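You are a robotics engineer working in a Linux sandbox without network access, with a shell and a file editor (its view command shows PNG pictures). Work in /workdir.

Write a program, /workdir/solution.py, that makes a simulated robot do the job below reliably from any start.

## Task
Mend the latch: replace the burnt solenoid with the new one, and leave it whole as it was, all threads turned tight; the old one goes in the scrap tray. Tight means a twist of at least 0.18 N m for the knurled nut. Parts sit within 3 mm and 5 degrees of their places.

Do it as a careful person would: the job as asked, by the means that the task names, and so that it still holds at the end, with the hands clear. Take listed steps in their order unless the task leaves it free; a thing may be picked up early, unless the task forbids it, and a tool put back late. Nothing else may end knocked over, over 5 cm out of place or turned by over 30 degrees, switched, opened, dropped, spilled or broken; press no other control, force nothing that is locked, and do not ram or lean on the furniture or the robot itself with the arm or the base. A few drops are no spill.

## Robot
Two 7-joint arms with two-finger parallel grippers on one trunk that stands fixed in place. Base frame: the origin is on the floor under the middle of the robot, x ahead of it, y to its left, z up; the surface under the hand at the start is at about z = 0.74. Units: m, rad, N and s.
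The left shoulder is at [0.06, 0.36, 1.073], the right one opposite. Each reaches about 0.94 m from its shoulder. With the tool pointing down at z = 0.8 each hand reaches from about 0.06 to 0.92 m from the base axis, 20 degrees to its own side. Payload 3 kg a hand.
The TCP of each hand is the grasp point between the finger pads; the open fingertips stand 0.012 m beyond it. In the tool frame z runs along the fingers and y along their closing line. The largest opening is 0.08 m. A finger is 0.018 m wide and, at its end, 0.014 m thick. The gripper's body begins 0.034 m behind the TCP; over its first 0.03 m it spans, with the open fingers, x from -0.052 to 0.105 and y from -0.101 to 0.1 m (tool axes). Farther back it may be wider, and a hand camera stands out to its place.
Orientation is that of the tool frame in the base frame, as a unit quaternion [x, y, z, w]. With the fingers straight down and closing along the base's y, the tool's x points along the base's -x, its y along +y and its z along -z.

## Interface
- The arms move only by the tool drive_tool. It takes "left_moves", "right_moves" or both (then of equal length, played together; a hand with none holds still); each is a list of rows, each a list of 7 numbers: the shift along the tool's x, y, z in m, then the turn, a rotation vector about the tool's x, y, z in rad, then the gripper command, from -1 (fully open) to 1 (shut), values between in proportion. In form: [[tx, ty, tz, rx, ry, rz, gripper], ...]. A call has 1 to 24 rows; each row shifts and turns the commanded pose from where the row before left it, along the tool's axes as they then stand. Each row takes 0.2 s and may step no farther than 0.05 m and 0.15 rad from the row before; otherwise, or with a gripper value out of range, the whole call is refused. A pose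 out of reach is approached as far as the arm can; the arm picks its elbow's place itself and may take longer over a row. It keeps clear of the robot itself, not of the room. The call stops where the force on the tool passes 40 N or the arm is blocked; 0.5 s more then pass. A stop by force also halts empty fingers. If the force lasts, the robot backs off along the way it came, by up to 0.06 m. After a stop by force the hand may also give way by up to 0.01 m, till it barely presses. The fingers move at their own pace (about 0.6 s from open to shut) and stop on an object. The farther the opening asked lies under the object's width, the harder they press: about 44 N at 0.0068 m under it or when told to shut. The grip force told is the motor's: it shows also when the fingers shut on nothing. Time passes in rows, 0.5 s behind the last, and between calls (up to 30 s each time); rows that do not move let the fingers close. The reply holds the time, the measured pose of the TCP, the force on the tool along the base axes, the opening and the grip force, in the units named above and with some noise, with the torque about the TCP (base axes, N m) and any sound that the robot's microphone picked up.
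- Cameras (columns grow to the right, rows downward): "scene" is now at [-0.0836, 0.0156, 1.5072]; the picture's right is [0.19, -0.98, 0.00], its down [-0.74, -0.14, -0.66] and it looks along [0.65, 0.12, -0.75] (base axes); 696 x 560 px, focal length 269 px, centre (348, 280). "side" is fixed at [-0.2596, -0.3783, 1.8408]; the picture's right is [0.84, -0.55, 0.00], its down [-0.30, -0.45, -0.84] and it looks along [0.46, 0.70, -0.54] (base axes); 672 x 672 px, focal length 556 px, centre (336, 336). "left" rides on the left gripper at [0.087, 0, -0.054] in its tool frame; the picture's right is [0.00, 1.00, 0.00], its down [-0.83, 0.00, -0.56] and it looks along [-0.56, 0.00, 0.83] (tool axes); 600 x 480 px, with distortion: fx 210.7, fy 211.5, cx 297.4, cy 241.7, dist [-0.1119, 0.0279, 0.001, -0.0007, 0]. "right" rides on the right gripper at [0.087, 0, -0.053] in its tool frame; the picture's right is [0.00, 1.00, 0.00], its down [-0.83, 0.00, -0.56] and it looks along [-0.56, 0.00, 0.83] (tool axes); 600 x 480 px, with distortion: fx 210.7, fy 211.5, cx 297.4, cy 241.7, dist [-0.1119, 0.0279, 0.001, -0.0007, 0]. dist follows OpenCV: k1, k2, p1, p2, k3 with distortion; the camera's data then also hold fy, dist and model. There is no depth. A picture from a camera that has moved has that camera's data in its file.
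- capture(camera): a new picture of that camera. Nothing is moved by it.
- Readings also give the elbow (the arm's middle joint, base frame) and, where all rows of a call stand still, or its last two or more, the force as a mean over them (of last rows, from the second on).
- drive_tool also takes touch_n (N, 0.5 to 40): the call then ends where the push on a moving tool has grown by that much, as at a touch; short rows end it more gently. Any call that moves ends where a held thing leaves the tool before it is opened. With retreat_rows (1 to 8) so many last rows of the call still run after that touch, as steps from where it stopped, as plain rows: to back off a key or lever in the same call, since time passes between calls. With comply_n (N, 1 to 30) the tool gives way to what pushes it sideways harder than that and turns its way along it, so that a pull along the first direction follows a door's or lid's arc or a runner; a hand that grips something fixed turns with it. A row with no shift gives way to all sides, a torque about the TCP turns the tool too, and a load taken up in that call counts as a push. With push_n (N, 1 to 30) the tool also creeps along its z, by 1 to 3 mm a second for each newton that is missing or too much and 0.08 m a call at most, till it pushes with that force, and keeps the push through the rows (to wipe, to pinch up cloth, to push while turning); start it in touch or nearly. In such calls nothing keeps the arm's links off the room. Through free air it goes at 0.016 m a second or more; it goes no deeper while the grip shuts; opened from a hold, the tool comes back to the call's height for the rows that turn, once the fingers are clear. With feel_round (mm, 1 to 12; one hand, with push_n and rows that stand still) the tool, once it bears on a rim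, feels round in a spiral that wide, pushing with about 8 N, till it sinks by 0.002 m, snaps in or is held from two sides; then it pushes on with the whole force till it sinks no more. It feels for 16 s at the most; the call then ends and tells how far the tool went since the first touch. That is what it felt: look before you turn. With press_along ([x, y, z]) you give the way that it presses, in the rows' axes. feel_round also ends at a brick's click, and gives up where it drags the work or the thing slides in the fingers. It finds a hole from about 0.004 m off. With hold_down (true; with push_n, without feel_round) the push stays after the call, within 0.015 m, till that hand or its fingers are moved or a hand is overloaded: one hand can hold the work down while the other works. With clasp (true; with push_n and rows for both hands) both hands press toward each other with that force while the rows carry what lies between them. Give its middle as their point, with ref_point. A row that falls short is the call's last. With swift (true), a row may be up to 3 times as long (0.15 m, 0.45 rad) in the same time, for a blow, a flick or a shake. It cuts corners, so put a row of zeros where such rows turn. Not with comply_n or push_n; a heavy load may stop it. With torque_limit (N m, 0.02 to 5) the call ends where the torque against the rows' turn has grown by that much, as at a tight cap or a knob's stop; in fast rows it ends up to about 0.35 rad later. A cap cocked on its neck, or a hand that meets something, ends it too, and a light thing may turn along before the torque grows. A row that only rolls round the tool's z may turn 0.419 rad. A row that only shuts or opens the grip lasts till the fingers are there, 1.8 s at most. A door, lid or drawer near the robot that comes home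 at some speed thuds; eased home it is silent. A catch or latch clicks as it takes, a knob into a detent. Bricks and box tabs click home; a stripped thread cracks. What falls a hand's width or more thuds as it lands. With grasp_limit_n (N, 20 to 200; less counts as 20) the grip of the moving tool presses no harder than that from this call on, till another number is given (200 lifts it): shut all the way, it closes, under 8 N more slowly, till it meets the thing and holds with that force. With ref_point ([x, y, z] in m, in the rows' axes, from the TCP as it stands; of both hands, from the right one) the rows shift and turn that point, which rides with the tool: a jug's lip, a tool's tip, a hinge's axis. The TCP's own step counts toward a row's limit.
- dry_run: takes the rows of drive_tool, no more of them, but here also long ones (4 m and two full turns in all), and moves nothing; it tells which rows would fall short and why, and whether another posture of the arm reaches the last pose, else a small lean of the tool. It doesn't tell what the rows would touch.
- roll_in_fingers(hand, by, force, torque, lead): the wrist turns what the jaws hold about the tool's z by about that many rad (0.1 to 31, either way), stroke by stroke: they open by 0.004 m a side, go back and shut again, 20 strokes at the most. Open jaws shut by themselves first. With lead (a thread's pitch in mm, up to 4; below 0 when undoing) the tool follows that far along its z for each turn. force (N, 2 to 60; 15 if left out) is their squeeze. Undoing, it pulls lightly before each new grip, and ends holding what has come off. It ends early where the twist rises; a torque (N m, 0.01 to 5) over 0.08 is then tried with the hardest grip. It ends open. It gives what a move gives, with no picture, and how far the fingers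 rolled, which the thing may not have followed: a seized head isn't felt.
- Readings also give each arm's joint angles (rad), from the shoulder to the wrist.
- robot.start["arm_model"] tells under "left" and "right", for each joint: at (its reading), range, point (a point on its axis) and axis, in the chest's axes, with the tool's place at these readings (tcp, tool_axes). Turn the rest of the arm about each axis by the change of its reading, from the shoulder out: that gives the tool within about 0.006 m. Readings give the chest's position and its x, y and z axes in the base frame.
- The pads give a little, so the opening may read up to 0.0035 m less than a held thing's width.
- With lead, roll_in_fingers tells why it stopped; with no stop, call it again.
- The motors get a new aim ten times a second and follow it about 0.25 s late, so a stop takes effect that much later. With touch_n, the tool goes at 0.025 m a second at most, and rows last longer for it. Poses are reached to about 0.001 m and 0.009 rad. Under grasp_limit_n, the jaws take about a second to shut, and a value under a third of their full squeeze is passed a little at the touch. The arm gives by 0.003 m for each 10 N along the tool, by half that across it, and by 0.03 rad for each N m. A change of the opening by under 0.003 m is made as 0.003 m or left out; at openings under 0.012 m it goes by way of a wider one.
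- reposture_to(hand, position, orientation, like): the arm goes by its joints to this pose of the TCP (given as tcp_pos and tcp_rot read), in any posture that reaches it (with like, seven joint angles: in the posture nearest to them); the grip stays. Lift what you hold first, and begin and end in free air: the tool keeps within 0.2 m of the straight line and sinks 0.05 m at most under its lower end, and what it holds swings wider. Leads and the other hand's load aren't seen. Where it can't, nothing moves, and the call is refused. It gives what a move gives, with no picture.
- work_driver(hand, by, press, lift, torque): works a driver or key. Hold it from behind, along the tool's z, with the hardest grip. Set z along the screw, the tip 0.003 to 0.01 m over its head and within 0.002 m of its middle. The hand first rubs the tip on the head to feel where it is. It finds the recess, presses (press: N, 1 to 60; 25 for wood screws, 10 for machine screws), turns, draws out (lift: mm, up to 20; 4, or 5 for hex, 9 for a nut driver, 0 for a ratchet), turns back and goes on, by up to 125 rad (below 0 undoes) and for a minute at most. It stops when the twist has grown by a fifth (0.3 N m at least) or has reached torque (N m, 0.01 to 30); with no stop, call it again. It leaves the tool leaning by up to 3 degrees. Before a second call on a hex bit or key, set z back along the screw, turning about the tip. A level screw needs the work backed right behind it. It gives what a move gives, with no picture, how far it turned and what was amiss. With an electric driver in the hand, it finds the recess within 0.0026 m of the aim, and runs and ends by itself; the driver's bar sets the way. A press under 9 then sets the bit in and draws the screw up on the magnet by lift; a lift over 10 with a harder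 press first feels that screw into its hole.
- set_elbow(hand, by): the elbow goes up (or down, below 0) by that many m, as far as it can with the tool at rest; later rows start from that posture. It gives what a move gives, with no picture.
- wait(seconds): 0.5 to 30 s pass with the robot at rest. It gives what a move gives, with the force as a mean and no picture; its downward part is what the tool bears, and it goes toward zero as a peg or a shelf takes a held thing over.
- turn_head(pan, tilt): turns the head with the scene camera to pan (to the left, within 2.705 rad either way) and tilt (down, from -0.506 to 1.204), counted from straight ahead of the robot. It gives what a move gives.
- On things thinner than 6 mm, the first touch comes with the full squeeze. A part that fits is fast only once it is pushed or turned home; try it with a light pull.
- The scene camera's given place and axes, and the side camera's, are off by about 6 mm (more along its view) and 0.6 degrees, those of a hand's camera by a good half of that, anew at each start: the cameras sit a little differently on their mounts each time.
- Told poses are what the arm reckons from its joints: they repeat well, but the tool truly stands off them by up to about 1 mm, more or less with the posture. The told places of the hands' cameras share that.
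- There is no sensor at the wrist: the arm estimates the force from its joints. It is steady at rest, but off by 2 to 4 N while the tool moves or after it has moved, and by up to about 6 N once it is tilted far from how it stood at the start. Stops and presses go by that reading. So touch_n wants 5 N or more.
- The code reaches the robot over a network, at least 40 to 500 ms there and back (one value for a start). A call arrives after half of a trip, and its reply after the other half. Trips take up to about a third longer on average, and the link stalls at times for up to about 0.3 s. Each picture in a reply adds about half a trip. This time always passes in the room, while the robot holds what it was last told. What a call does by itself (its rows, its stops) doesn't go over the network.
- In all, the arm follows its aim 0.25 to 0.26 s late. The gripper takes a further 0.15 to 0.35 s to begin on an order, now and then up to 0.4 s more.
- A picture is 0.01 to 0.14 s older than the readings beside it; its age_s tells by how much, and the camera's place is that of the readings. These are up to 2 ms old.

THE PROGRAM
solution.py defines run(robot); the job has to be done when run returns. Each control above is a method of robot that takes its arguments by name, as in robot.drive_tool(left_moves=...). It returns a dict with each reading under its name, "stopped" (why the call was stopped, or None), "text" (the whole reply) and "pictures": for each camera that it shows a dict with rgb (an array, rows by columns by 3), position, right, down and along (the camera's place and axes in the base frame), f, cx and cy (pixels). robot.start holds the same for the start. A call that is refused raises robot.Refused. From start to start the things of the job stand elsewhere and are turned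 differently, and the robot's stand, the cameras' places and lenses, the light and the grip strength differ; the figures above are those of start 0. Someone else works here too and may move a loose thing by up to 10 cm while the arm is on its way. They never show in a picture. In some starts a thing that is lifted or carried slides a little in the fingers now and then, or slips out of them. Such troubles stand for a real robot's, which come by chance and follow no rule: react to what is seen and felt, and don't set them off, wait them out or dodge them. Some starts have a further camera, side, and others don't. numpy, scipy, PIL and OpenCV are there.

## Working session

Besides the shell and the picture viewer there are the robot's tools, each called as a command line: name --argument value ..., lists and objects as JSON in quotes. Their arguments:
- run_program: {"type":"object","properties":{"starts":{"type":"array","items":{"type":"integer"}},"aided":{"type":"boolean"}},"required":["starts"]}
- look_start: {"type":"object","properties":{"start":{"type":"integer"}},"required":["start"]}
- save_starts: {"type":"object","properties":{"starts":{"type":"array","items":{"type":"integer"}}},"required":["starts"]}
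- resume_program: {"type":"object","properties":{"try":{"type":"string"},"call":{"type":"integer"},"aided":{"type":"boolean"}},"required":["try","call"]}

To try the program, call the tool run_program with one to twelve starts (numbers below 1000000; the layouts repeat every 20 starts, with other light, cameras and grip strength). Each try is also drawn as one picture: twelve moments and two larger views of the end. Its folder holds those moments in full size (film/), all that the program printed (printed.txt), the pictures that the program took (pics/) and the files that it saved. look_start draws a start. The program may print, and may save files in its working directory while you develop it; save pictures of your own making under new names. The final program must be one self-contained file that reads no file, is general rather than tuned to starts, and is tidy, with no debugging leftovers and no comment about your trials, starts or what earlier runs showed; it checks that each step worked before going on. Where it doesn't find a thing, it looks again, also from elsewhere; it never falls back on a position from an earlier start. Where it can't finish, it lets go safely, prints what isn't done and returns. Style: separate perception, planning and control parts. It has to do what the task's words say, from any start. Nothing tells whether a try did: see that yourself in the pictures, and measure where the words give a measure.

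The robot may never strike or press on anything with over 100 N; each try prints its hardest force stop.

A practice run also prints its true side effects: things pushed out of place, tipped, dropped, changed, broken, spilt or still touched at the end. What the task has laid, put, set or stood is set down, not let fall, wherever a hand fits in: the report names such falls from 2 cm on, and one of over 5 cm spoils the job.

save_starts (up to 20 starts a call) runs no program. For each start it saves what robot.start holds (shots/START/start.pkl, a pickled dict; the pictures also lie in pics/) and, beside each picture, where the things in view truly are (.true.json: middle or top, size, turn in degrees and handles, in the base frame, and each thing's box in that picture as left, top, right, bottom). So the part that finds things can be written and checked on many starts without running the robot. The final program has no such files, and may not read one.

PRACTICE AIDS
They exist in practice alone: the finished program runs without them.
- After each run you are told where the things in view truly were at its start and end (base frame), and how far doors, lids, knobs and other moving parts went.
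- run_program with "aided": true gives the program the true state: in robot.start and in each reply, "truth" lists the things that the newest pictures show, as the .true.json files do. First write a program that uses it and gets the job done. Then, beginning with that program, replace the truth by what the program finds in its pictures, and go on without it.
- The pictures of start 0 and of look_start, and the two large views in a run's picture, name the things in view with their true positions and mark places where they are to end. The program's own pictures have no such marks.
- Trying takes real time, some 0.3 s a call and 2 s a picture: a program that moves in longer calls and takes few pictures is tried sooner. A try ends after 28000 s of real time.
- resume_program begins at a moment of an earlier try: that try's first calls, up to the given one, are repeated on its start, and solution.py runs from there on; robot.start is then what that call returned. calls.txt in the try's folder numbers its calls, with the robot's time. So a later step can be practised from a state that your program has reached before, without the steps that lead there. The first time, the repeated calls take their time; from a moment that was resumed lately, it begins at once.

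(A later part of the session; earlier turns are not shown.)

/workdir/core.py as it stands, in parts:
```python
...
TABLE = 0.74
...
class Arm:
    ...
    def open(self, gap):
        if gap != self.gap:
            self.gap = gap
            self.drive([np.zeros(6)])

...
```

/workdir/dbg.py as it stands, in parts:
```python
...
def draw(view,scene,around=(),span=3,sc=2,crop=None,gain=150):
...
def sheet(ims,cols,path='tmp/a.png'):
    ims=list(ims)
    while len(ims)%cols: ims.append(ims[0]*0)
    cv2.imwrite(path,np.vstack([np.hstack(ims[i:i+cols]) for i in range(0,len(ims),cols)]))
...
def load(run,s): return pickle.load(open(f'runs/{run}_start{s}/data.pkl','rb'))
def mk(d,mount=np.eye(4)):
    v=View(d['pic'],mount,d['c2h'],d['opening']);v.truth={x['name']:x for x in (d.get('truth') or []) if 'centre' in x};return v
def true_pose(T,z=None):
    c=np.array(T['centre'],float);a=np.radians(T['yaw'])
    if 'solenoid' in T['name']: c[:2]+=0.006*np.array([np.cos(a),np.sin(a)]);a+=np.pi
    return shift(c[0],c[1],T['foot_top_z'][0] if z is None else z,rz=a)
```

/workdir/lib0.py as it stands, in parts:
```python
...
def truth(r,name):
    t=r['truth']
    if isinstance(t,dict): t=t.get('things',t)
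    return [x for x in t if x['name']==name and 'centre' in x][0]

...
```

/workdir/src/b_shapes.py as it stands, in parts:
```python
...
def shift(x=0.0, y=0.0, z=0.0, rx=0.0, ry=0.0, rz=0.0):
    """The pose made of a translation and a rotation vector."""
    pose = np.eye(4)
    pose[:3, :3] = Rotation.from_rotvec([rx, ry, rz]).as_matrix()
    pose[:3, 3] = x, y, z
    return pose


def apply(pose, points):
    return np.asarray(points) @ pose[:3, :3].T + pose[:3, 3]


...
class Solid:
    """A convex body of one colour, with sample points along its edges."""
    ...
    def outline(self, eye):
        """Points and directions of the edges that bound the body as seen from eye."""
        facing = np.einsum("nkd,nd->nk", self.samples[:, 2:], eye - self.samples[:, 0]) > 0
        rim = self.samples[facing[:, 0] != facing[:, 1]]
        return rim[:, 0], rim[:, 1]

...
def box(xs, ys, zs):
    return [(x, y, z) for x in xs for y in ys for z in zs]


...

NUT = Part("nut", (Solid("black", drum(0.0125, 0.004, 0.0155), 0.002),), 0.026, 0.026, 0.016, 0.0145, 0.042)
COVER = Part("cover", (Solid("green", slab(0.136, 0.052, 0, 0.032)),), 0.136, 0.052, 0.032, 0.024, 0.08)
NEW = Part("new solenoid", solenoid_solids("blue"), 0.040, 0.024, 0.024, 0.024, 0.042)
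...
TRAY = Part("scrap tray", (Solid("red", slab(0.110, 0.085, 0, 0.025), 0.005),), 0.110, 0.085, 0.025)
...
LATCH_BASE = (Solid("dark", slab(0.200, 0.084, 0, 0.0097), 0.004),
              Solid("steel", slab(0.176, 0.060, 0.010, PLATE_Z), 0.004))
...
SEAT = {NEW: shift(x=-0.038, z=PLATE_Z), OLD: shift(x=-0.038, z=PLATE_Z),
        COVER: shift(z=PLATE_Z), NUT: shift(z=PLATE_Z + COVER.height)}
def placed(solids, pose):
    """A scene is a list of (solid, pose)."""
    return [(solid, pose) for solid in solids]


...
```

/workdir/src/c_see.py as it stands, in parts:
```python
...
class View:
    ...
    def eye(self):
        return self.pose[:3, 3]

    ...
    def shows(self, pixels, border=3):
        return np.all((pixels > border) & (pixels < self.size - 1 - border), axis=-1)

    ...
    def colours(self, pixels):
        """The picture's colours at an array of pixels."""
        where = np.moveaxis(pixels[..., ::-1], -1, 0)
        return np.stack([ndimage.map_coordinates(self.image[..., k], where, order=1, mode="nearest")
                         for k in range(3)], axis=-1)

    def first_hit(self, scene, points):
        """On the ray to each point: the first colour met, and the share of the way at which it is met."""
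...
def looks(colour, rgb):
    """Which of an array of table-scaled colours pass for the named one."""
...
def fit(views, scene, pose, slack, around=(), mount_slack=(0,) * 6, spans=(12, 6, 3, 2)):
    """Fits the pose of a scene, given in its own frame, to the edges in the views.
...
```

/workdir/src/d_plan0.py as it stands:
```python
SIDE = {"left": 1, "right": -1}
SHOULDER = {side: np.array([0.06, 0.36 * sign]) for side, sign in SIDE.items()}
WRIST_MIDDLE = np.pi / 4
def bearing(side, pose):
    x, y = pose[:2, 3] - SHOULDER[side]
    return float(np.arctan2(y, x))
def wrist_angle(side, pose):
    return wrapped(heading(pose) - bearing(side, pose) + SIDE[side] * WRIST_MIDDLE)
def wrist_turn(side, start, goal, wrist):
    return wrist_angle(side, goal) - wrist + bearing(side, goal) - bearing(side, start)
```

View /workdir/tmp/a.png

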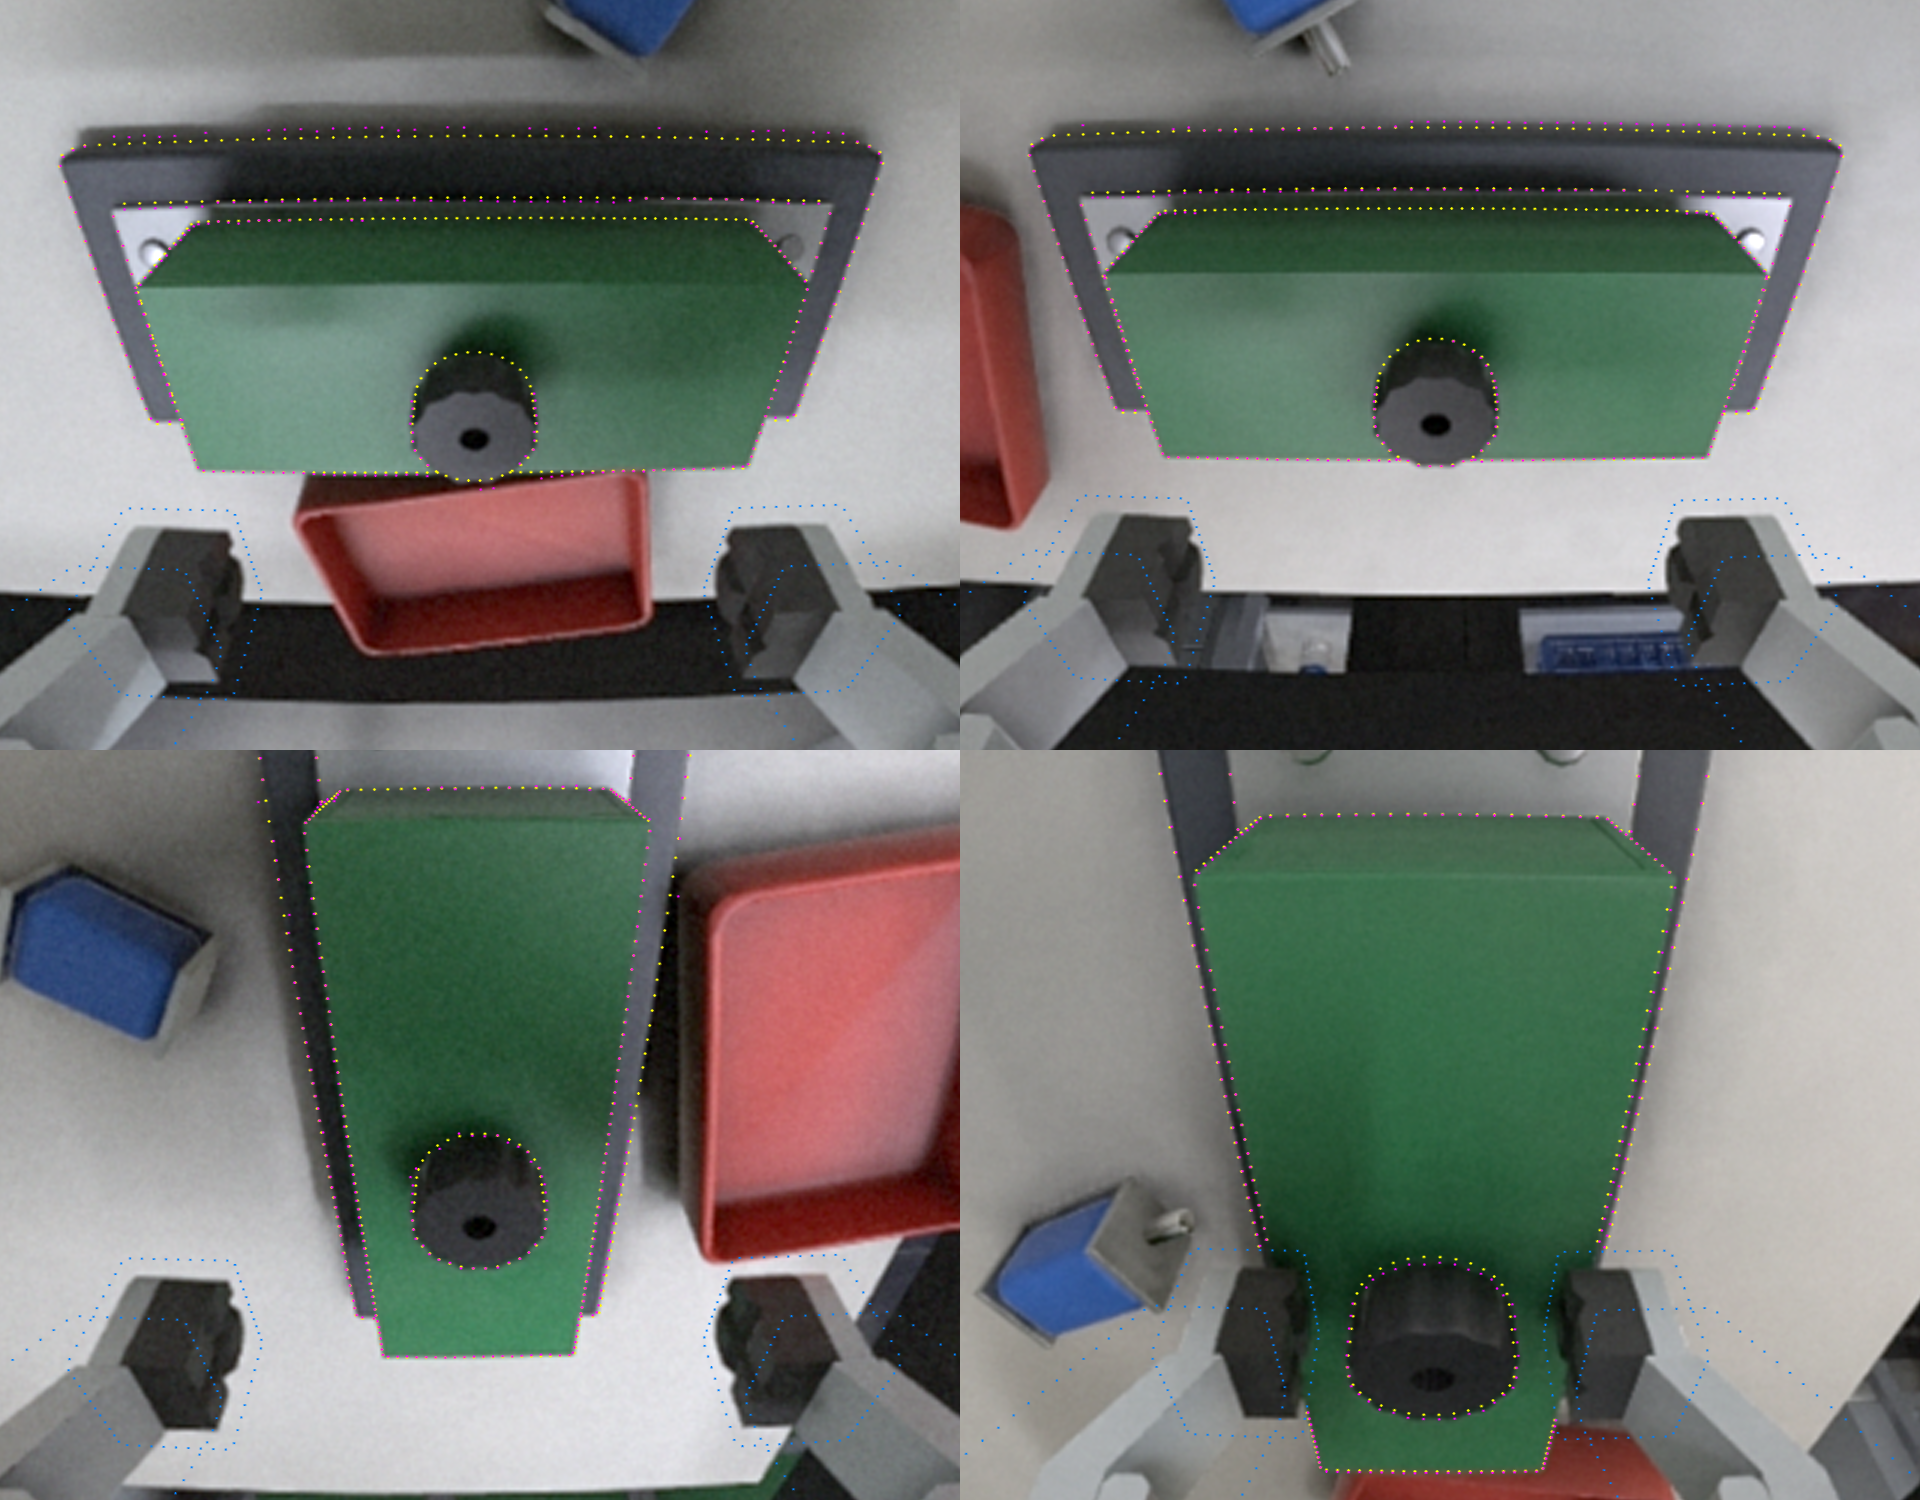

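```bash
cd /workdir; sed -i 's/drum(0.0125, 0.004, 0.0155)/drum(0.0125, 0.0045, 0.016)/' src/b_shapes.py
cat > src/c_see2.py <<'E'
def colour_share(view, part, pose, around=()):
    """The share of the part's top that shows in its colour, were it at this pose."""
    spread = [np.linspace(-0.3, 0.3, 7) * size for size in (part.length, part.width)]
    points = apply(pose, box(*spread, (part.height,)))
    pixels = view.pixels(points)
    seen = view.shows(pixels) & (view.first_hit(around, points)[1] > 0.99)
    return float(looks(part.colour, view.colours(pixels[seen])).mean()) if seen.sum() > 10 else 0.0


def plunger_signs(view, pose):
    """How strongly a rod shows off the back and the front end of a solenoid."""
    signs = []
    for end in (-1, 1):
        points = box(end * np.linspace(0.024, 0.031, 8), np.linspace(-0.005, 0.005, 21), (0.012,))
        points = apply(pose, points)
        light = view.colours(view.pixels(points)).mean(axis=-1).reshape(8, 21)
        bare = (view.first_hit(placed(NEW.solids, pose), points)[1] > 1).reshape(8, 21).all(axis=1)
        sides = np.stack([light[:, :2].mean(axis=1), light[:, -2:].mean(axis=1)])[..., None]
        ridge = np.maximum(np.maximum(light - sides.max(axis=0), sides.min(axis=0) - light), 0)
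        signs.append(float(np.median(ridge[bare, 4:-4], axis=0).max()) if bare.sum() >= 3 else np.nan)
    return signs


class Bench:
    """What a picture from high up tells of the table: its outline, and what else stands on it."""

    CELL = 0.005

    def __init__(self, view, latch, known):
        xs = latch[0, 3] + np.arange(-0.3, 0.5, self.CELL)
        ys = latch[1, 3] + np.arange(-0.55, 0.45, self.CELL)
        points = np.array(box(xs, ys, (TABLE,)))
        shape = len(xs), len(ys)
        pixels = view.pixels(points)
        rgb = view.colours(pixels).reshape(*shape, 3)
        met = view.first_hit(known, points)[0].reshape(shape)
        seen = view.shows(pixels).reshape(shape) & (met != "hand")
        ours = ndimage.binary_dilation(seen & (met != "table"), iterations=4)
        places = points[:, :2].reshape(*shape, 2)

        bare = seen & looks("table", rgb)
        enclosed = ndimage.binary_fill_holes(bare | (met == "hand")) & seen & ~bare & ~ours
        printed = enclosed & (looks("green", rgb) | looks("black", rgb)) & (places[..., 0] > latch[0, 3] + 0.08)
        self.leaflet = leaning_wall(places[ndimage.binary_opening(printed, np.ones((2, 2)))], xs[-1])

        smooth = np.hypot(*np.gradient(ndimage.gaussian_filter(np.log(rgb.mean(axis=-1) + 0.05), 0.7))) < 0.06
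        before = depth_in(self.leaflet, points).reshape(shape) < 0
        labels, _ = ndimage.label(bare & smooth & before)
        top = labels == np.argmax(np.bincount(labels[labels > 0]))
        self.edges = ConvexHull(places[top]).equations

        heaps, count = ndimage.label(ndimage.binary_opening(seen & ~bare & ~ours & before, iterations=2)
                                     & (self.inset(points).reshape(shape) > 0.02))
        self.heaps = [(Solid("other", [(*p, z) for p in places[heaps == k] for z in (TABLE, TABLE + 0.06)], 1.0),
                       np.eye(4)) for k in range(1, count + 1) if np.count_nonzero(heaps == k) > 60]

    def inset(self, points):
        """How far points lie within the table's outline."""
        return -(points[..., :2] @ self.edges[:, :2].T + self.edges[:, 2]).max(axis=-1)


def leaning_wall(marks, farthest):
    """The space taken by a leaflet that leans back from the table, given where its print seems to lie."""
    angle, foot = 0.0, farthest
    if len(marks) > 20:
        angles = np.radians(np.arange(-30, 31, 2))
        depths = marks @ np.array([np.cos(angles), np.sin(angles)])
        nearest = depths.min(axis=0)
        rim = marks[ConvexHull(marks).vertices]
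        middle = (rim[np.argmin(rim[:, 1])] + rim[np.argmax(rim[:, 1])]) / 2
        best = np.argmin(middle @ np.array([np.cos(angles), np.sin(angles)]) - nearest)
        angle, foot = angles[best], nearest[best] - 0.03
    corners = box((0.0, 1.0), (-1.0, 1.0), (0.0,)) + box((0.19, 1.0), (-1.0, 1.0), (0.27,))
    return Solid("other", corners, 10.0), shift(rz=angle) @ shift(x=foot, z=TABLE - 0.005)


def depth_in(body, points):
    """How deep points lie in a placed solid; below zero, about how far they are from it."""
    solid, pose = body
    return -(apply(np.linalg.inv(pose), points) @ solid.planes[:, :3].T + solid.planes[:, 3]).max(axis=-1)


E
sed -i 's/return (light > 0.55) \& (light - rgb.min(axis=-1) < 0.16 \* light)/return (light > 0.42) \& (light - rgb.min(axis=-1) < 0.2 * light)/' src/c_see.py
cat src/a_head.py src/b_shapes.py src/c_see.py src/c_see2.py src/d_plan0.py src/e_ctrl.py > core.py
cat >> dbg.py <<'E'
def draw_bench(v,B,truth=None):
    im=draw(v,[],sc=1)
    xs,ys=np.meshgrid(np.arange(0.1,1.1,0.003),np.arange(-0.7,0.6,0.003));pts=np.stack([xs.ravel(),ys.ravel(),xs.ravel()*0+TABLE+0.001],1)
    def dots(m,c):
        px=v.pixels(pts[m]);px=px[v.shows(px)].round().astype(int);im[px[:,1],px[:,0]]=c
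    dots(abs(B.inset(pts))<0.0015,(0,255,255));dots(abs(depth_in(B.leaflet,pts))<0.0015,(255,0,255))
    for h in B.heaps: dots(abs(depth_in(h,pts+[0,0,0.02]))<0.0015,(0,255,0))
    return im
E
cat > t7.py <<'E'
from dbg import *
import time
np.set_printoptions(suppress=True,linewidth=200)
closed=placed(LATCH_BASE,np.eye(4))+placed(COVER.solids,SEAT[COVER])+placed(NUT.solids,SEAT[NUT])
MM=pickle.load(open('tmp/mm.pkl','rb'));ims=[]
for s in (0,1,2,6,8,9,11,13,14,16):
    D=load('013',s);P,M=MM[s];v=mk(D['survey'],M)
    t=time.time()
    B=Bench(v,P,[(a,P@p) for a,p in closed]+placed(TRAY.solids,true_pose(v.truth['scrap tray'])))
    L=v.truth.get('leaflet');w=B.leaflet[1]
    if L:
        a=np.radians(L['yaw']+90);n=np.array([np.cos(a),np.sin(a),0]);c=np.array(L['centre'])-0.0965*n;c[2]=TABLE
        e=apply(np.linalg.inv(w),np.array([c+0.21*k*np.array([-n[1],n[0],0]) for k in(-1,1)]))[:,0]
    o=f'{s} {time.time()-t:.2f}s true edge behind line {np.round(e*1000)} heaps {len(B.heaps)}'
    ims.append(draw_bench(v,B))
    for k in ('sol_top','sol_pre'):
        v=mk(D[k],M);S=true_pose(v.truth['solenoid'])
        g=fit([v],placed(NEW.solids,np.eye(4)),S,(0.01,0.01,0,0,0,0.2));o+=f' {k} {np.round(plunger_signs(v,g.pose),3)} share {colour_share(v,NEW,g.pose):.2f}'
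    for k in('survey','cal0','cal180','cal90'):
        v=mk(D[k],M);o+=f' {k} {colour_share(v,COVER,P@SEAT[COVER],placed(NUT.solids,P@SEAT[NUT])):.2f} {colour_share(v,NUT,P@SEAT[NUT]):.2f}'
    print(o)
sheet(ims[:9],3)
E
python3 t7.py
```

```text
Traceback (most recent call last):
  File "/workdir/t7.py", line 14, in <module>
    o=f'{s} {time.time()-t:.2f}s true edge behind line {np.round(e*1000)} heaps {len(B.heaps)}'
                                                                 ^
NameError: name 'e' is not defined
```

View /workdir/tmp/a.png

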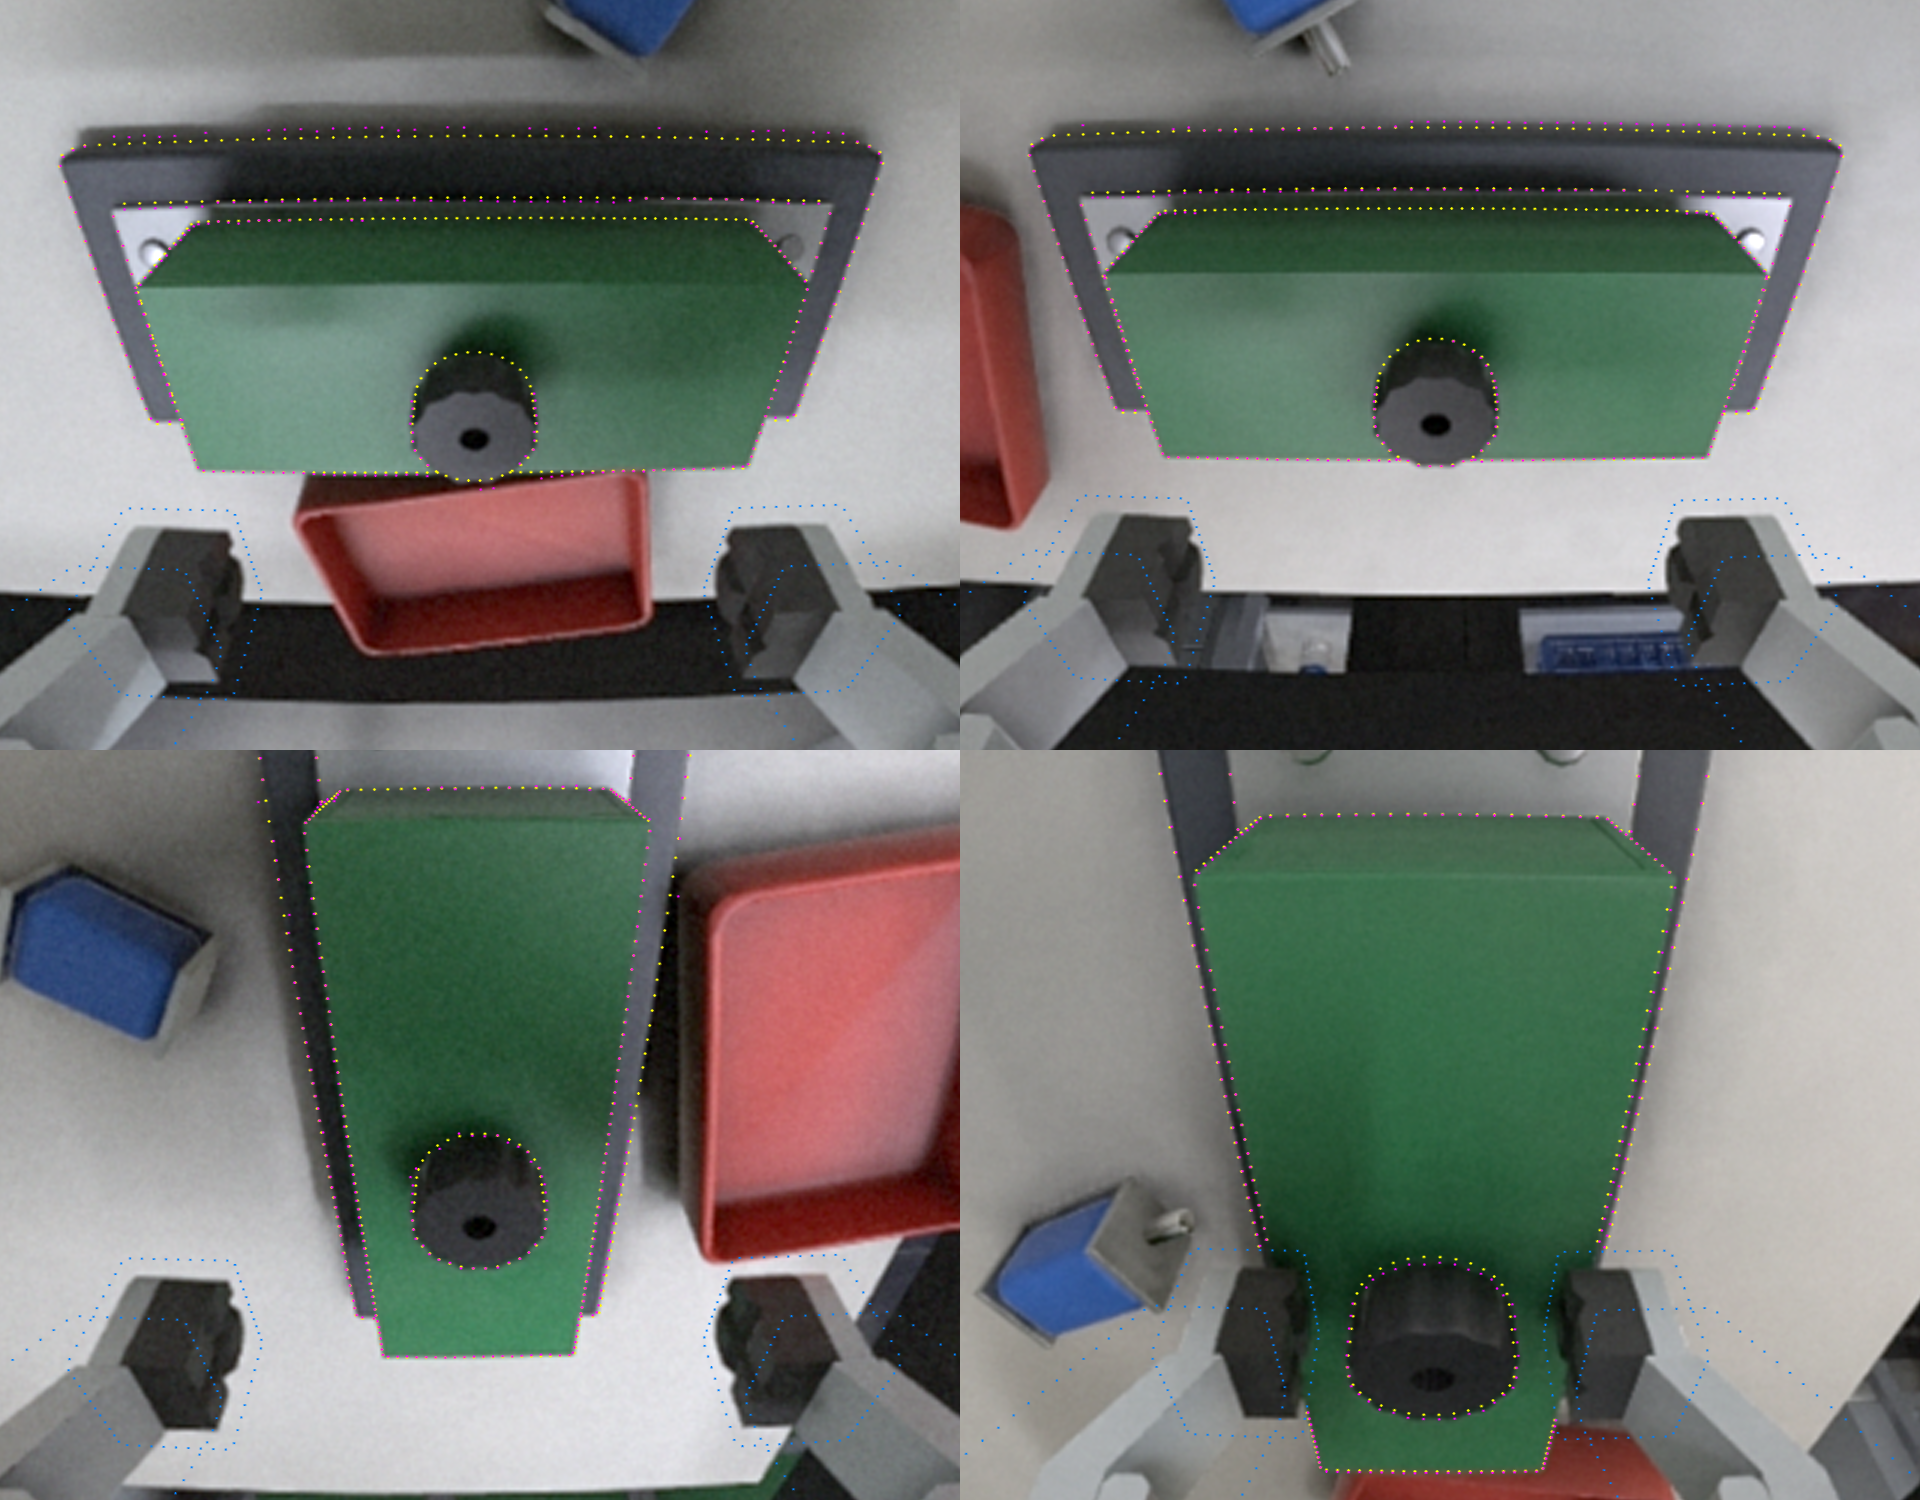

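```bash
cd /workdir; python3 - <<'E'
s=open('t7.py').read()
s=s.replace("L=v.truth.get('leaflet');","L=([x for k in D if k not in('touch',) for x in D[k]['truth'] if x['name']=='leaflet' and 'centre' in x]+[None])[0];e=0;")
open('t7.py','w').write(s)
E
python3 t7.py
```

```text
0 0.19s true edge behind line [-33.  18.] heaps 1 sol_top [0.007 0.065] share 1.00 sol_pre [ 0. nan] share 1.00 survey 1.00 0.98 cal0 1.00 1.00 cal180 0.90 0.86 cal90 1.00 1.00
1 0.16s true edge behind line [-28.  16.] heaps 1 sol_top [0.    0.559] share 1.00 sol_pre [  nan 0.722] share 1.00 survey 1.00 0.98 cal0 1.00 1.00 cal180 0.55 0.61 cal90 1.00 1.00
2 0.16s true edge behind line [-15.  22.] heaps 1 sol_top [0.025 0.109] share 1.00 sol_pre [ nan 0.27] share 1.00 survey 1.00 1.00 cal0 1.00 1.00 cal180 0.72 0.63 cal90 1.00 1.00
6 0.16s true edge behind line [-29.  15.] heaps 1 sol_top [0.   0.32] share 1.00 sol_pre [0.013   nan] share 1.00 survey 1.00 1.00 cal0 1.00 1.00 cal180 0.90 0.67 cal90 1.00 1.00
8 0.16s true edge behind line [-22.  15.] heaps 1 sol_top [0.005 0.788] share 1.00 sol_pre [  nan 0.571] share 1.00 survey 1.00 0.98 cal0 1.00 1.00 cal180 0.68 0.33 cal90 1.00 1.00
9 0.16s true edge behind line [-14.  15.] heaps 1 sol_top [0.016 0.268] share 1.00 sol_pre [ nan 0.26] share 1.00 survey 1.00 1.00 cal0 1.00 1.00 cal180 0.80 1.00 cal90 1.00 1.00
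11 0.19s true edge behind line [-19.  10.] heaps 1 sol_top [0.    0.411] share 1.00 sol_pre [  nan 0.268] share 1.00 survey 1.00 1.00 cal0 0.98 1.00 cal180 0.72 0.69 cal90 1.00 1.00
13 0.16s true edge behind line [-25.  19.] heaps 1 sol_top [0.004 0.377] share 1.00 sol_pre [  nan 0.222] share 1.00 survey 1.00 0.98 cal0 1.00 1.00 cal180 0.93 1.00 cal90 1.00 1.00Traceback (most recent call last):
  File "/workdir/t7.py", line 9, in <module>
    B=Bench(v,P,[(a,P@p) for a,p in closed]+placed(TRAY.solids,true_pose(v.truth['scrap tray'])))
                                                                         ~~~~~~~^^^^^^^^^^^^^^
KeyError: 'scrap tray'
```

```bash
cd /workdir; sed -i "s/true_pose(v.truth\['scrap tray'\])/blobs(v,TRAY)[0][1]/" t7.py; python3 t7.py | tail -2
```

```text
14 0.15s true edge behind line [-11.  -4.] heaps 1 sol_top [0.003 0.605] share 1.00 sol_pre [  nan 1.115] share 1.00 survey 1.00 0.98 cal0 1.00 1.00 cal180 0.80 0.76 cal90 1.00 1.00
16 0.17s true edge behind line [ -3. -61.] heaps 1 sol_top [0.    0.449] share 1.00 sol_pre [  nan 0.427] share 1.00 survey 1.00 0.98 cal0 1.00 1.00 cal180 0.78 0.71 cal90 1.00 1.00
```

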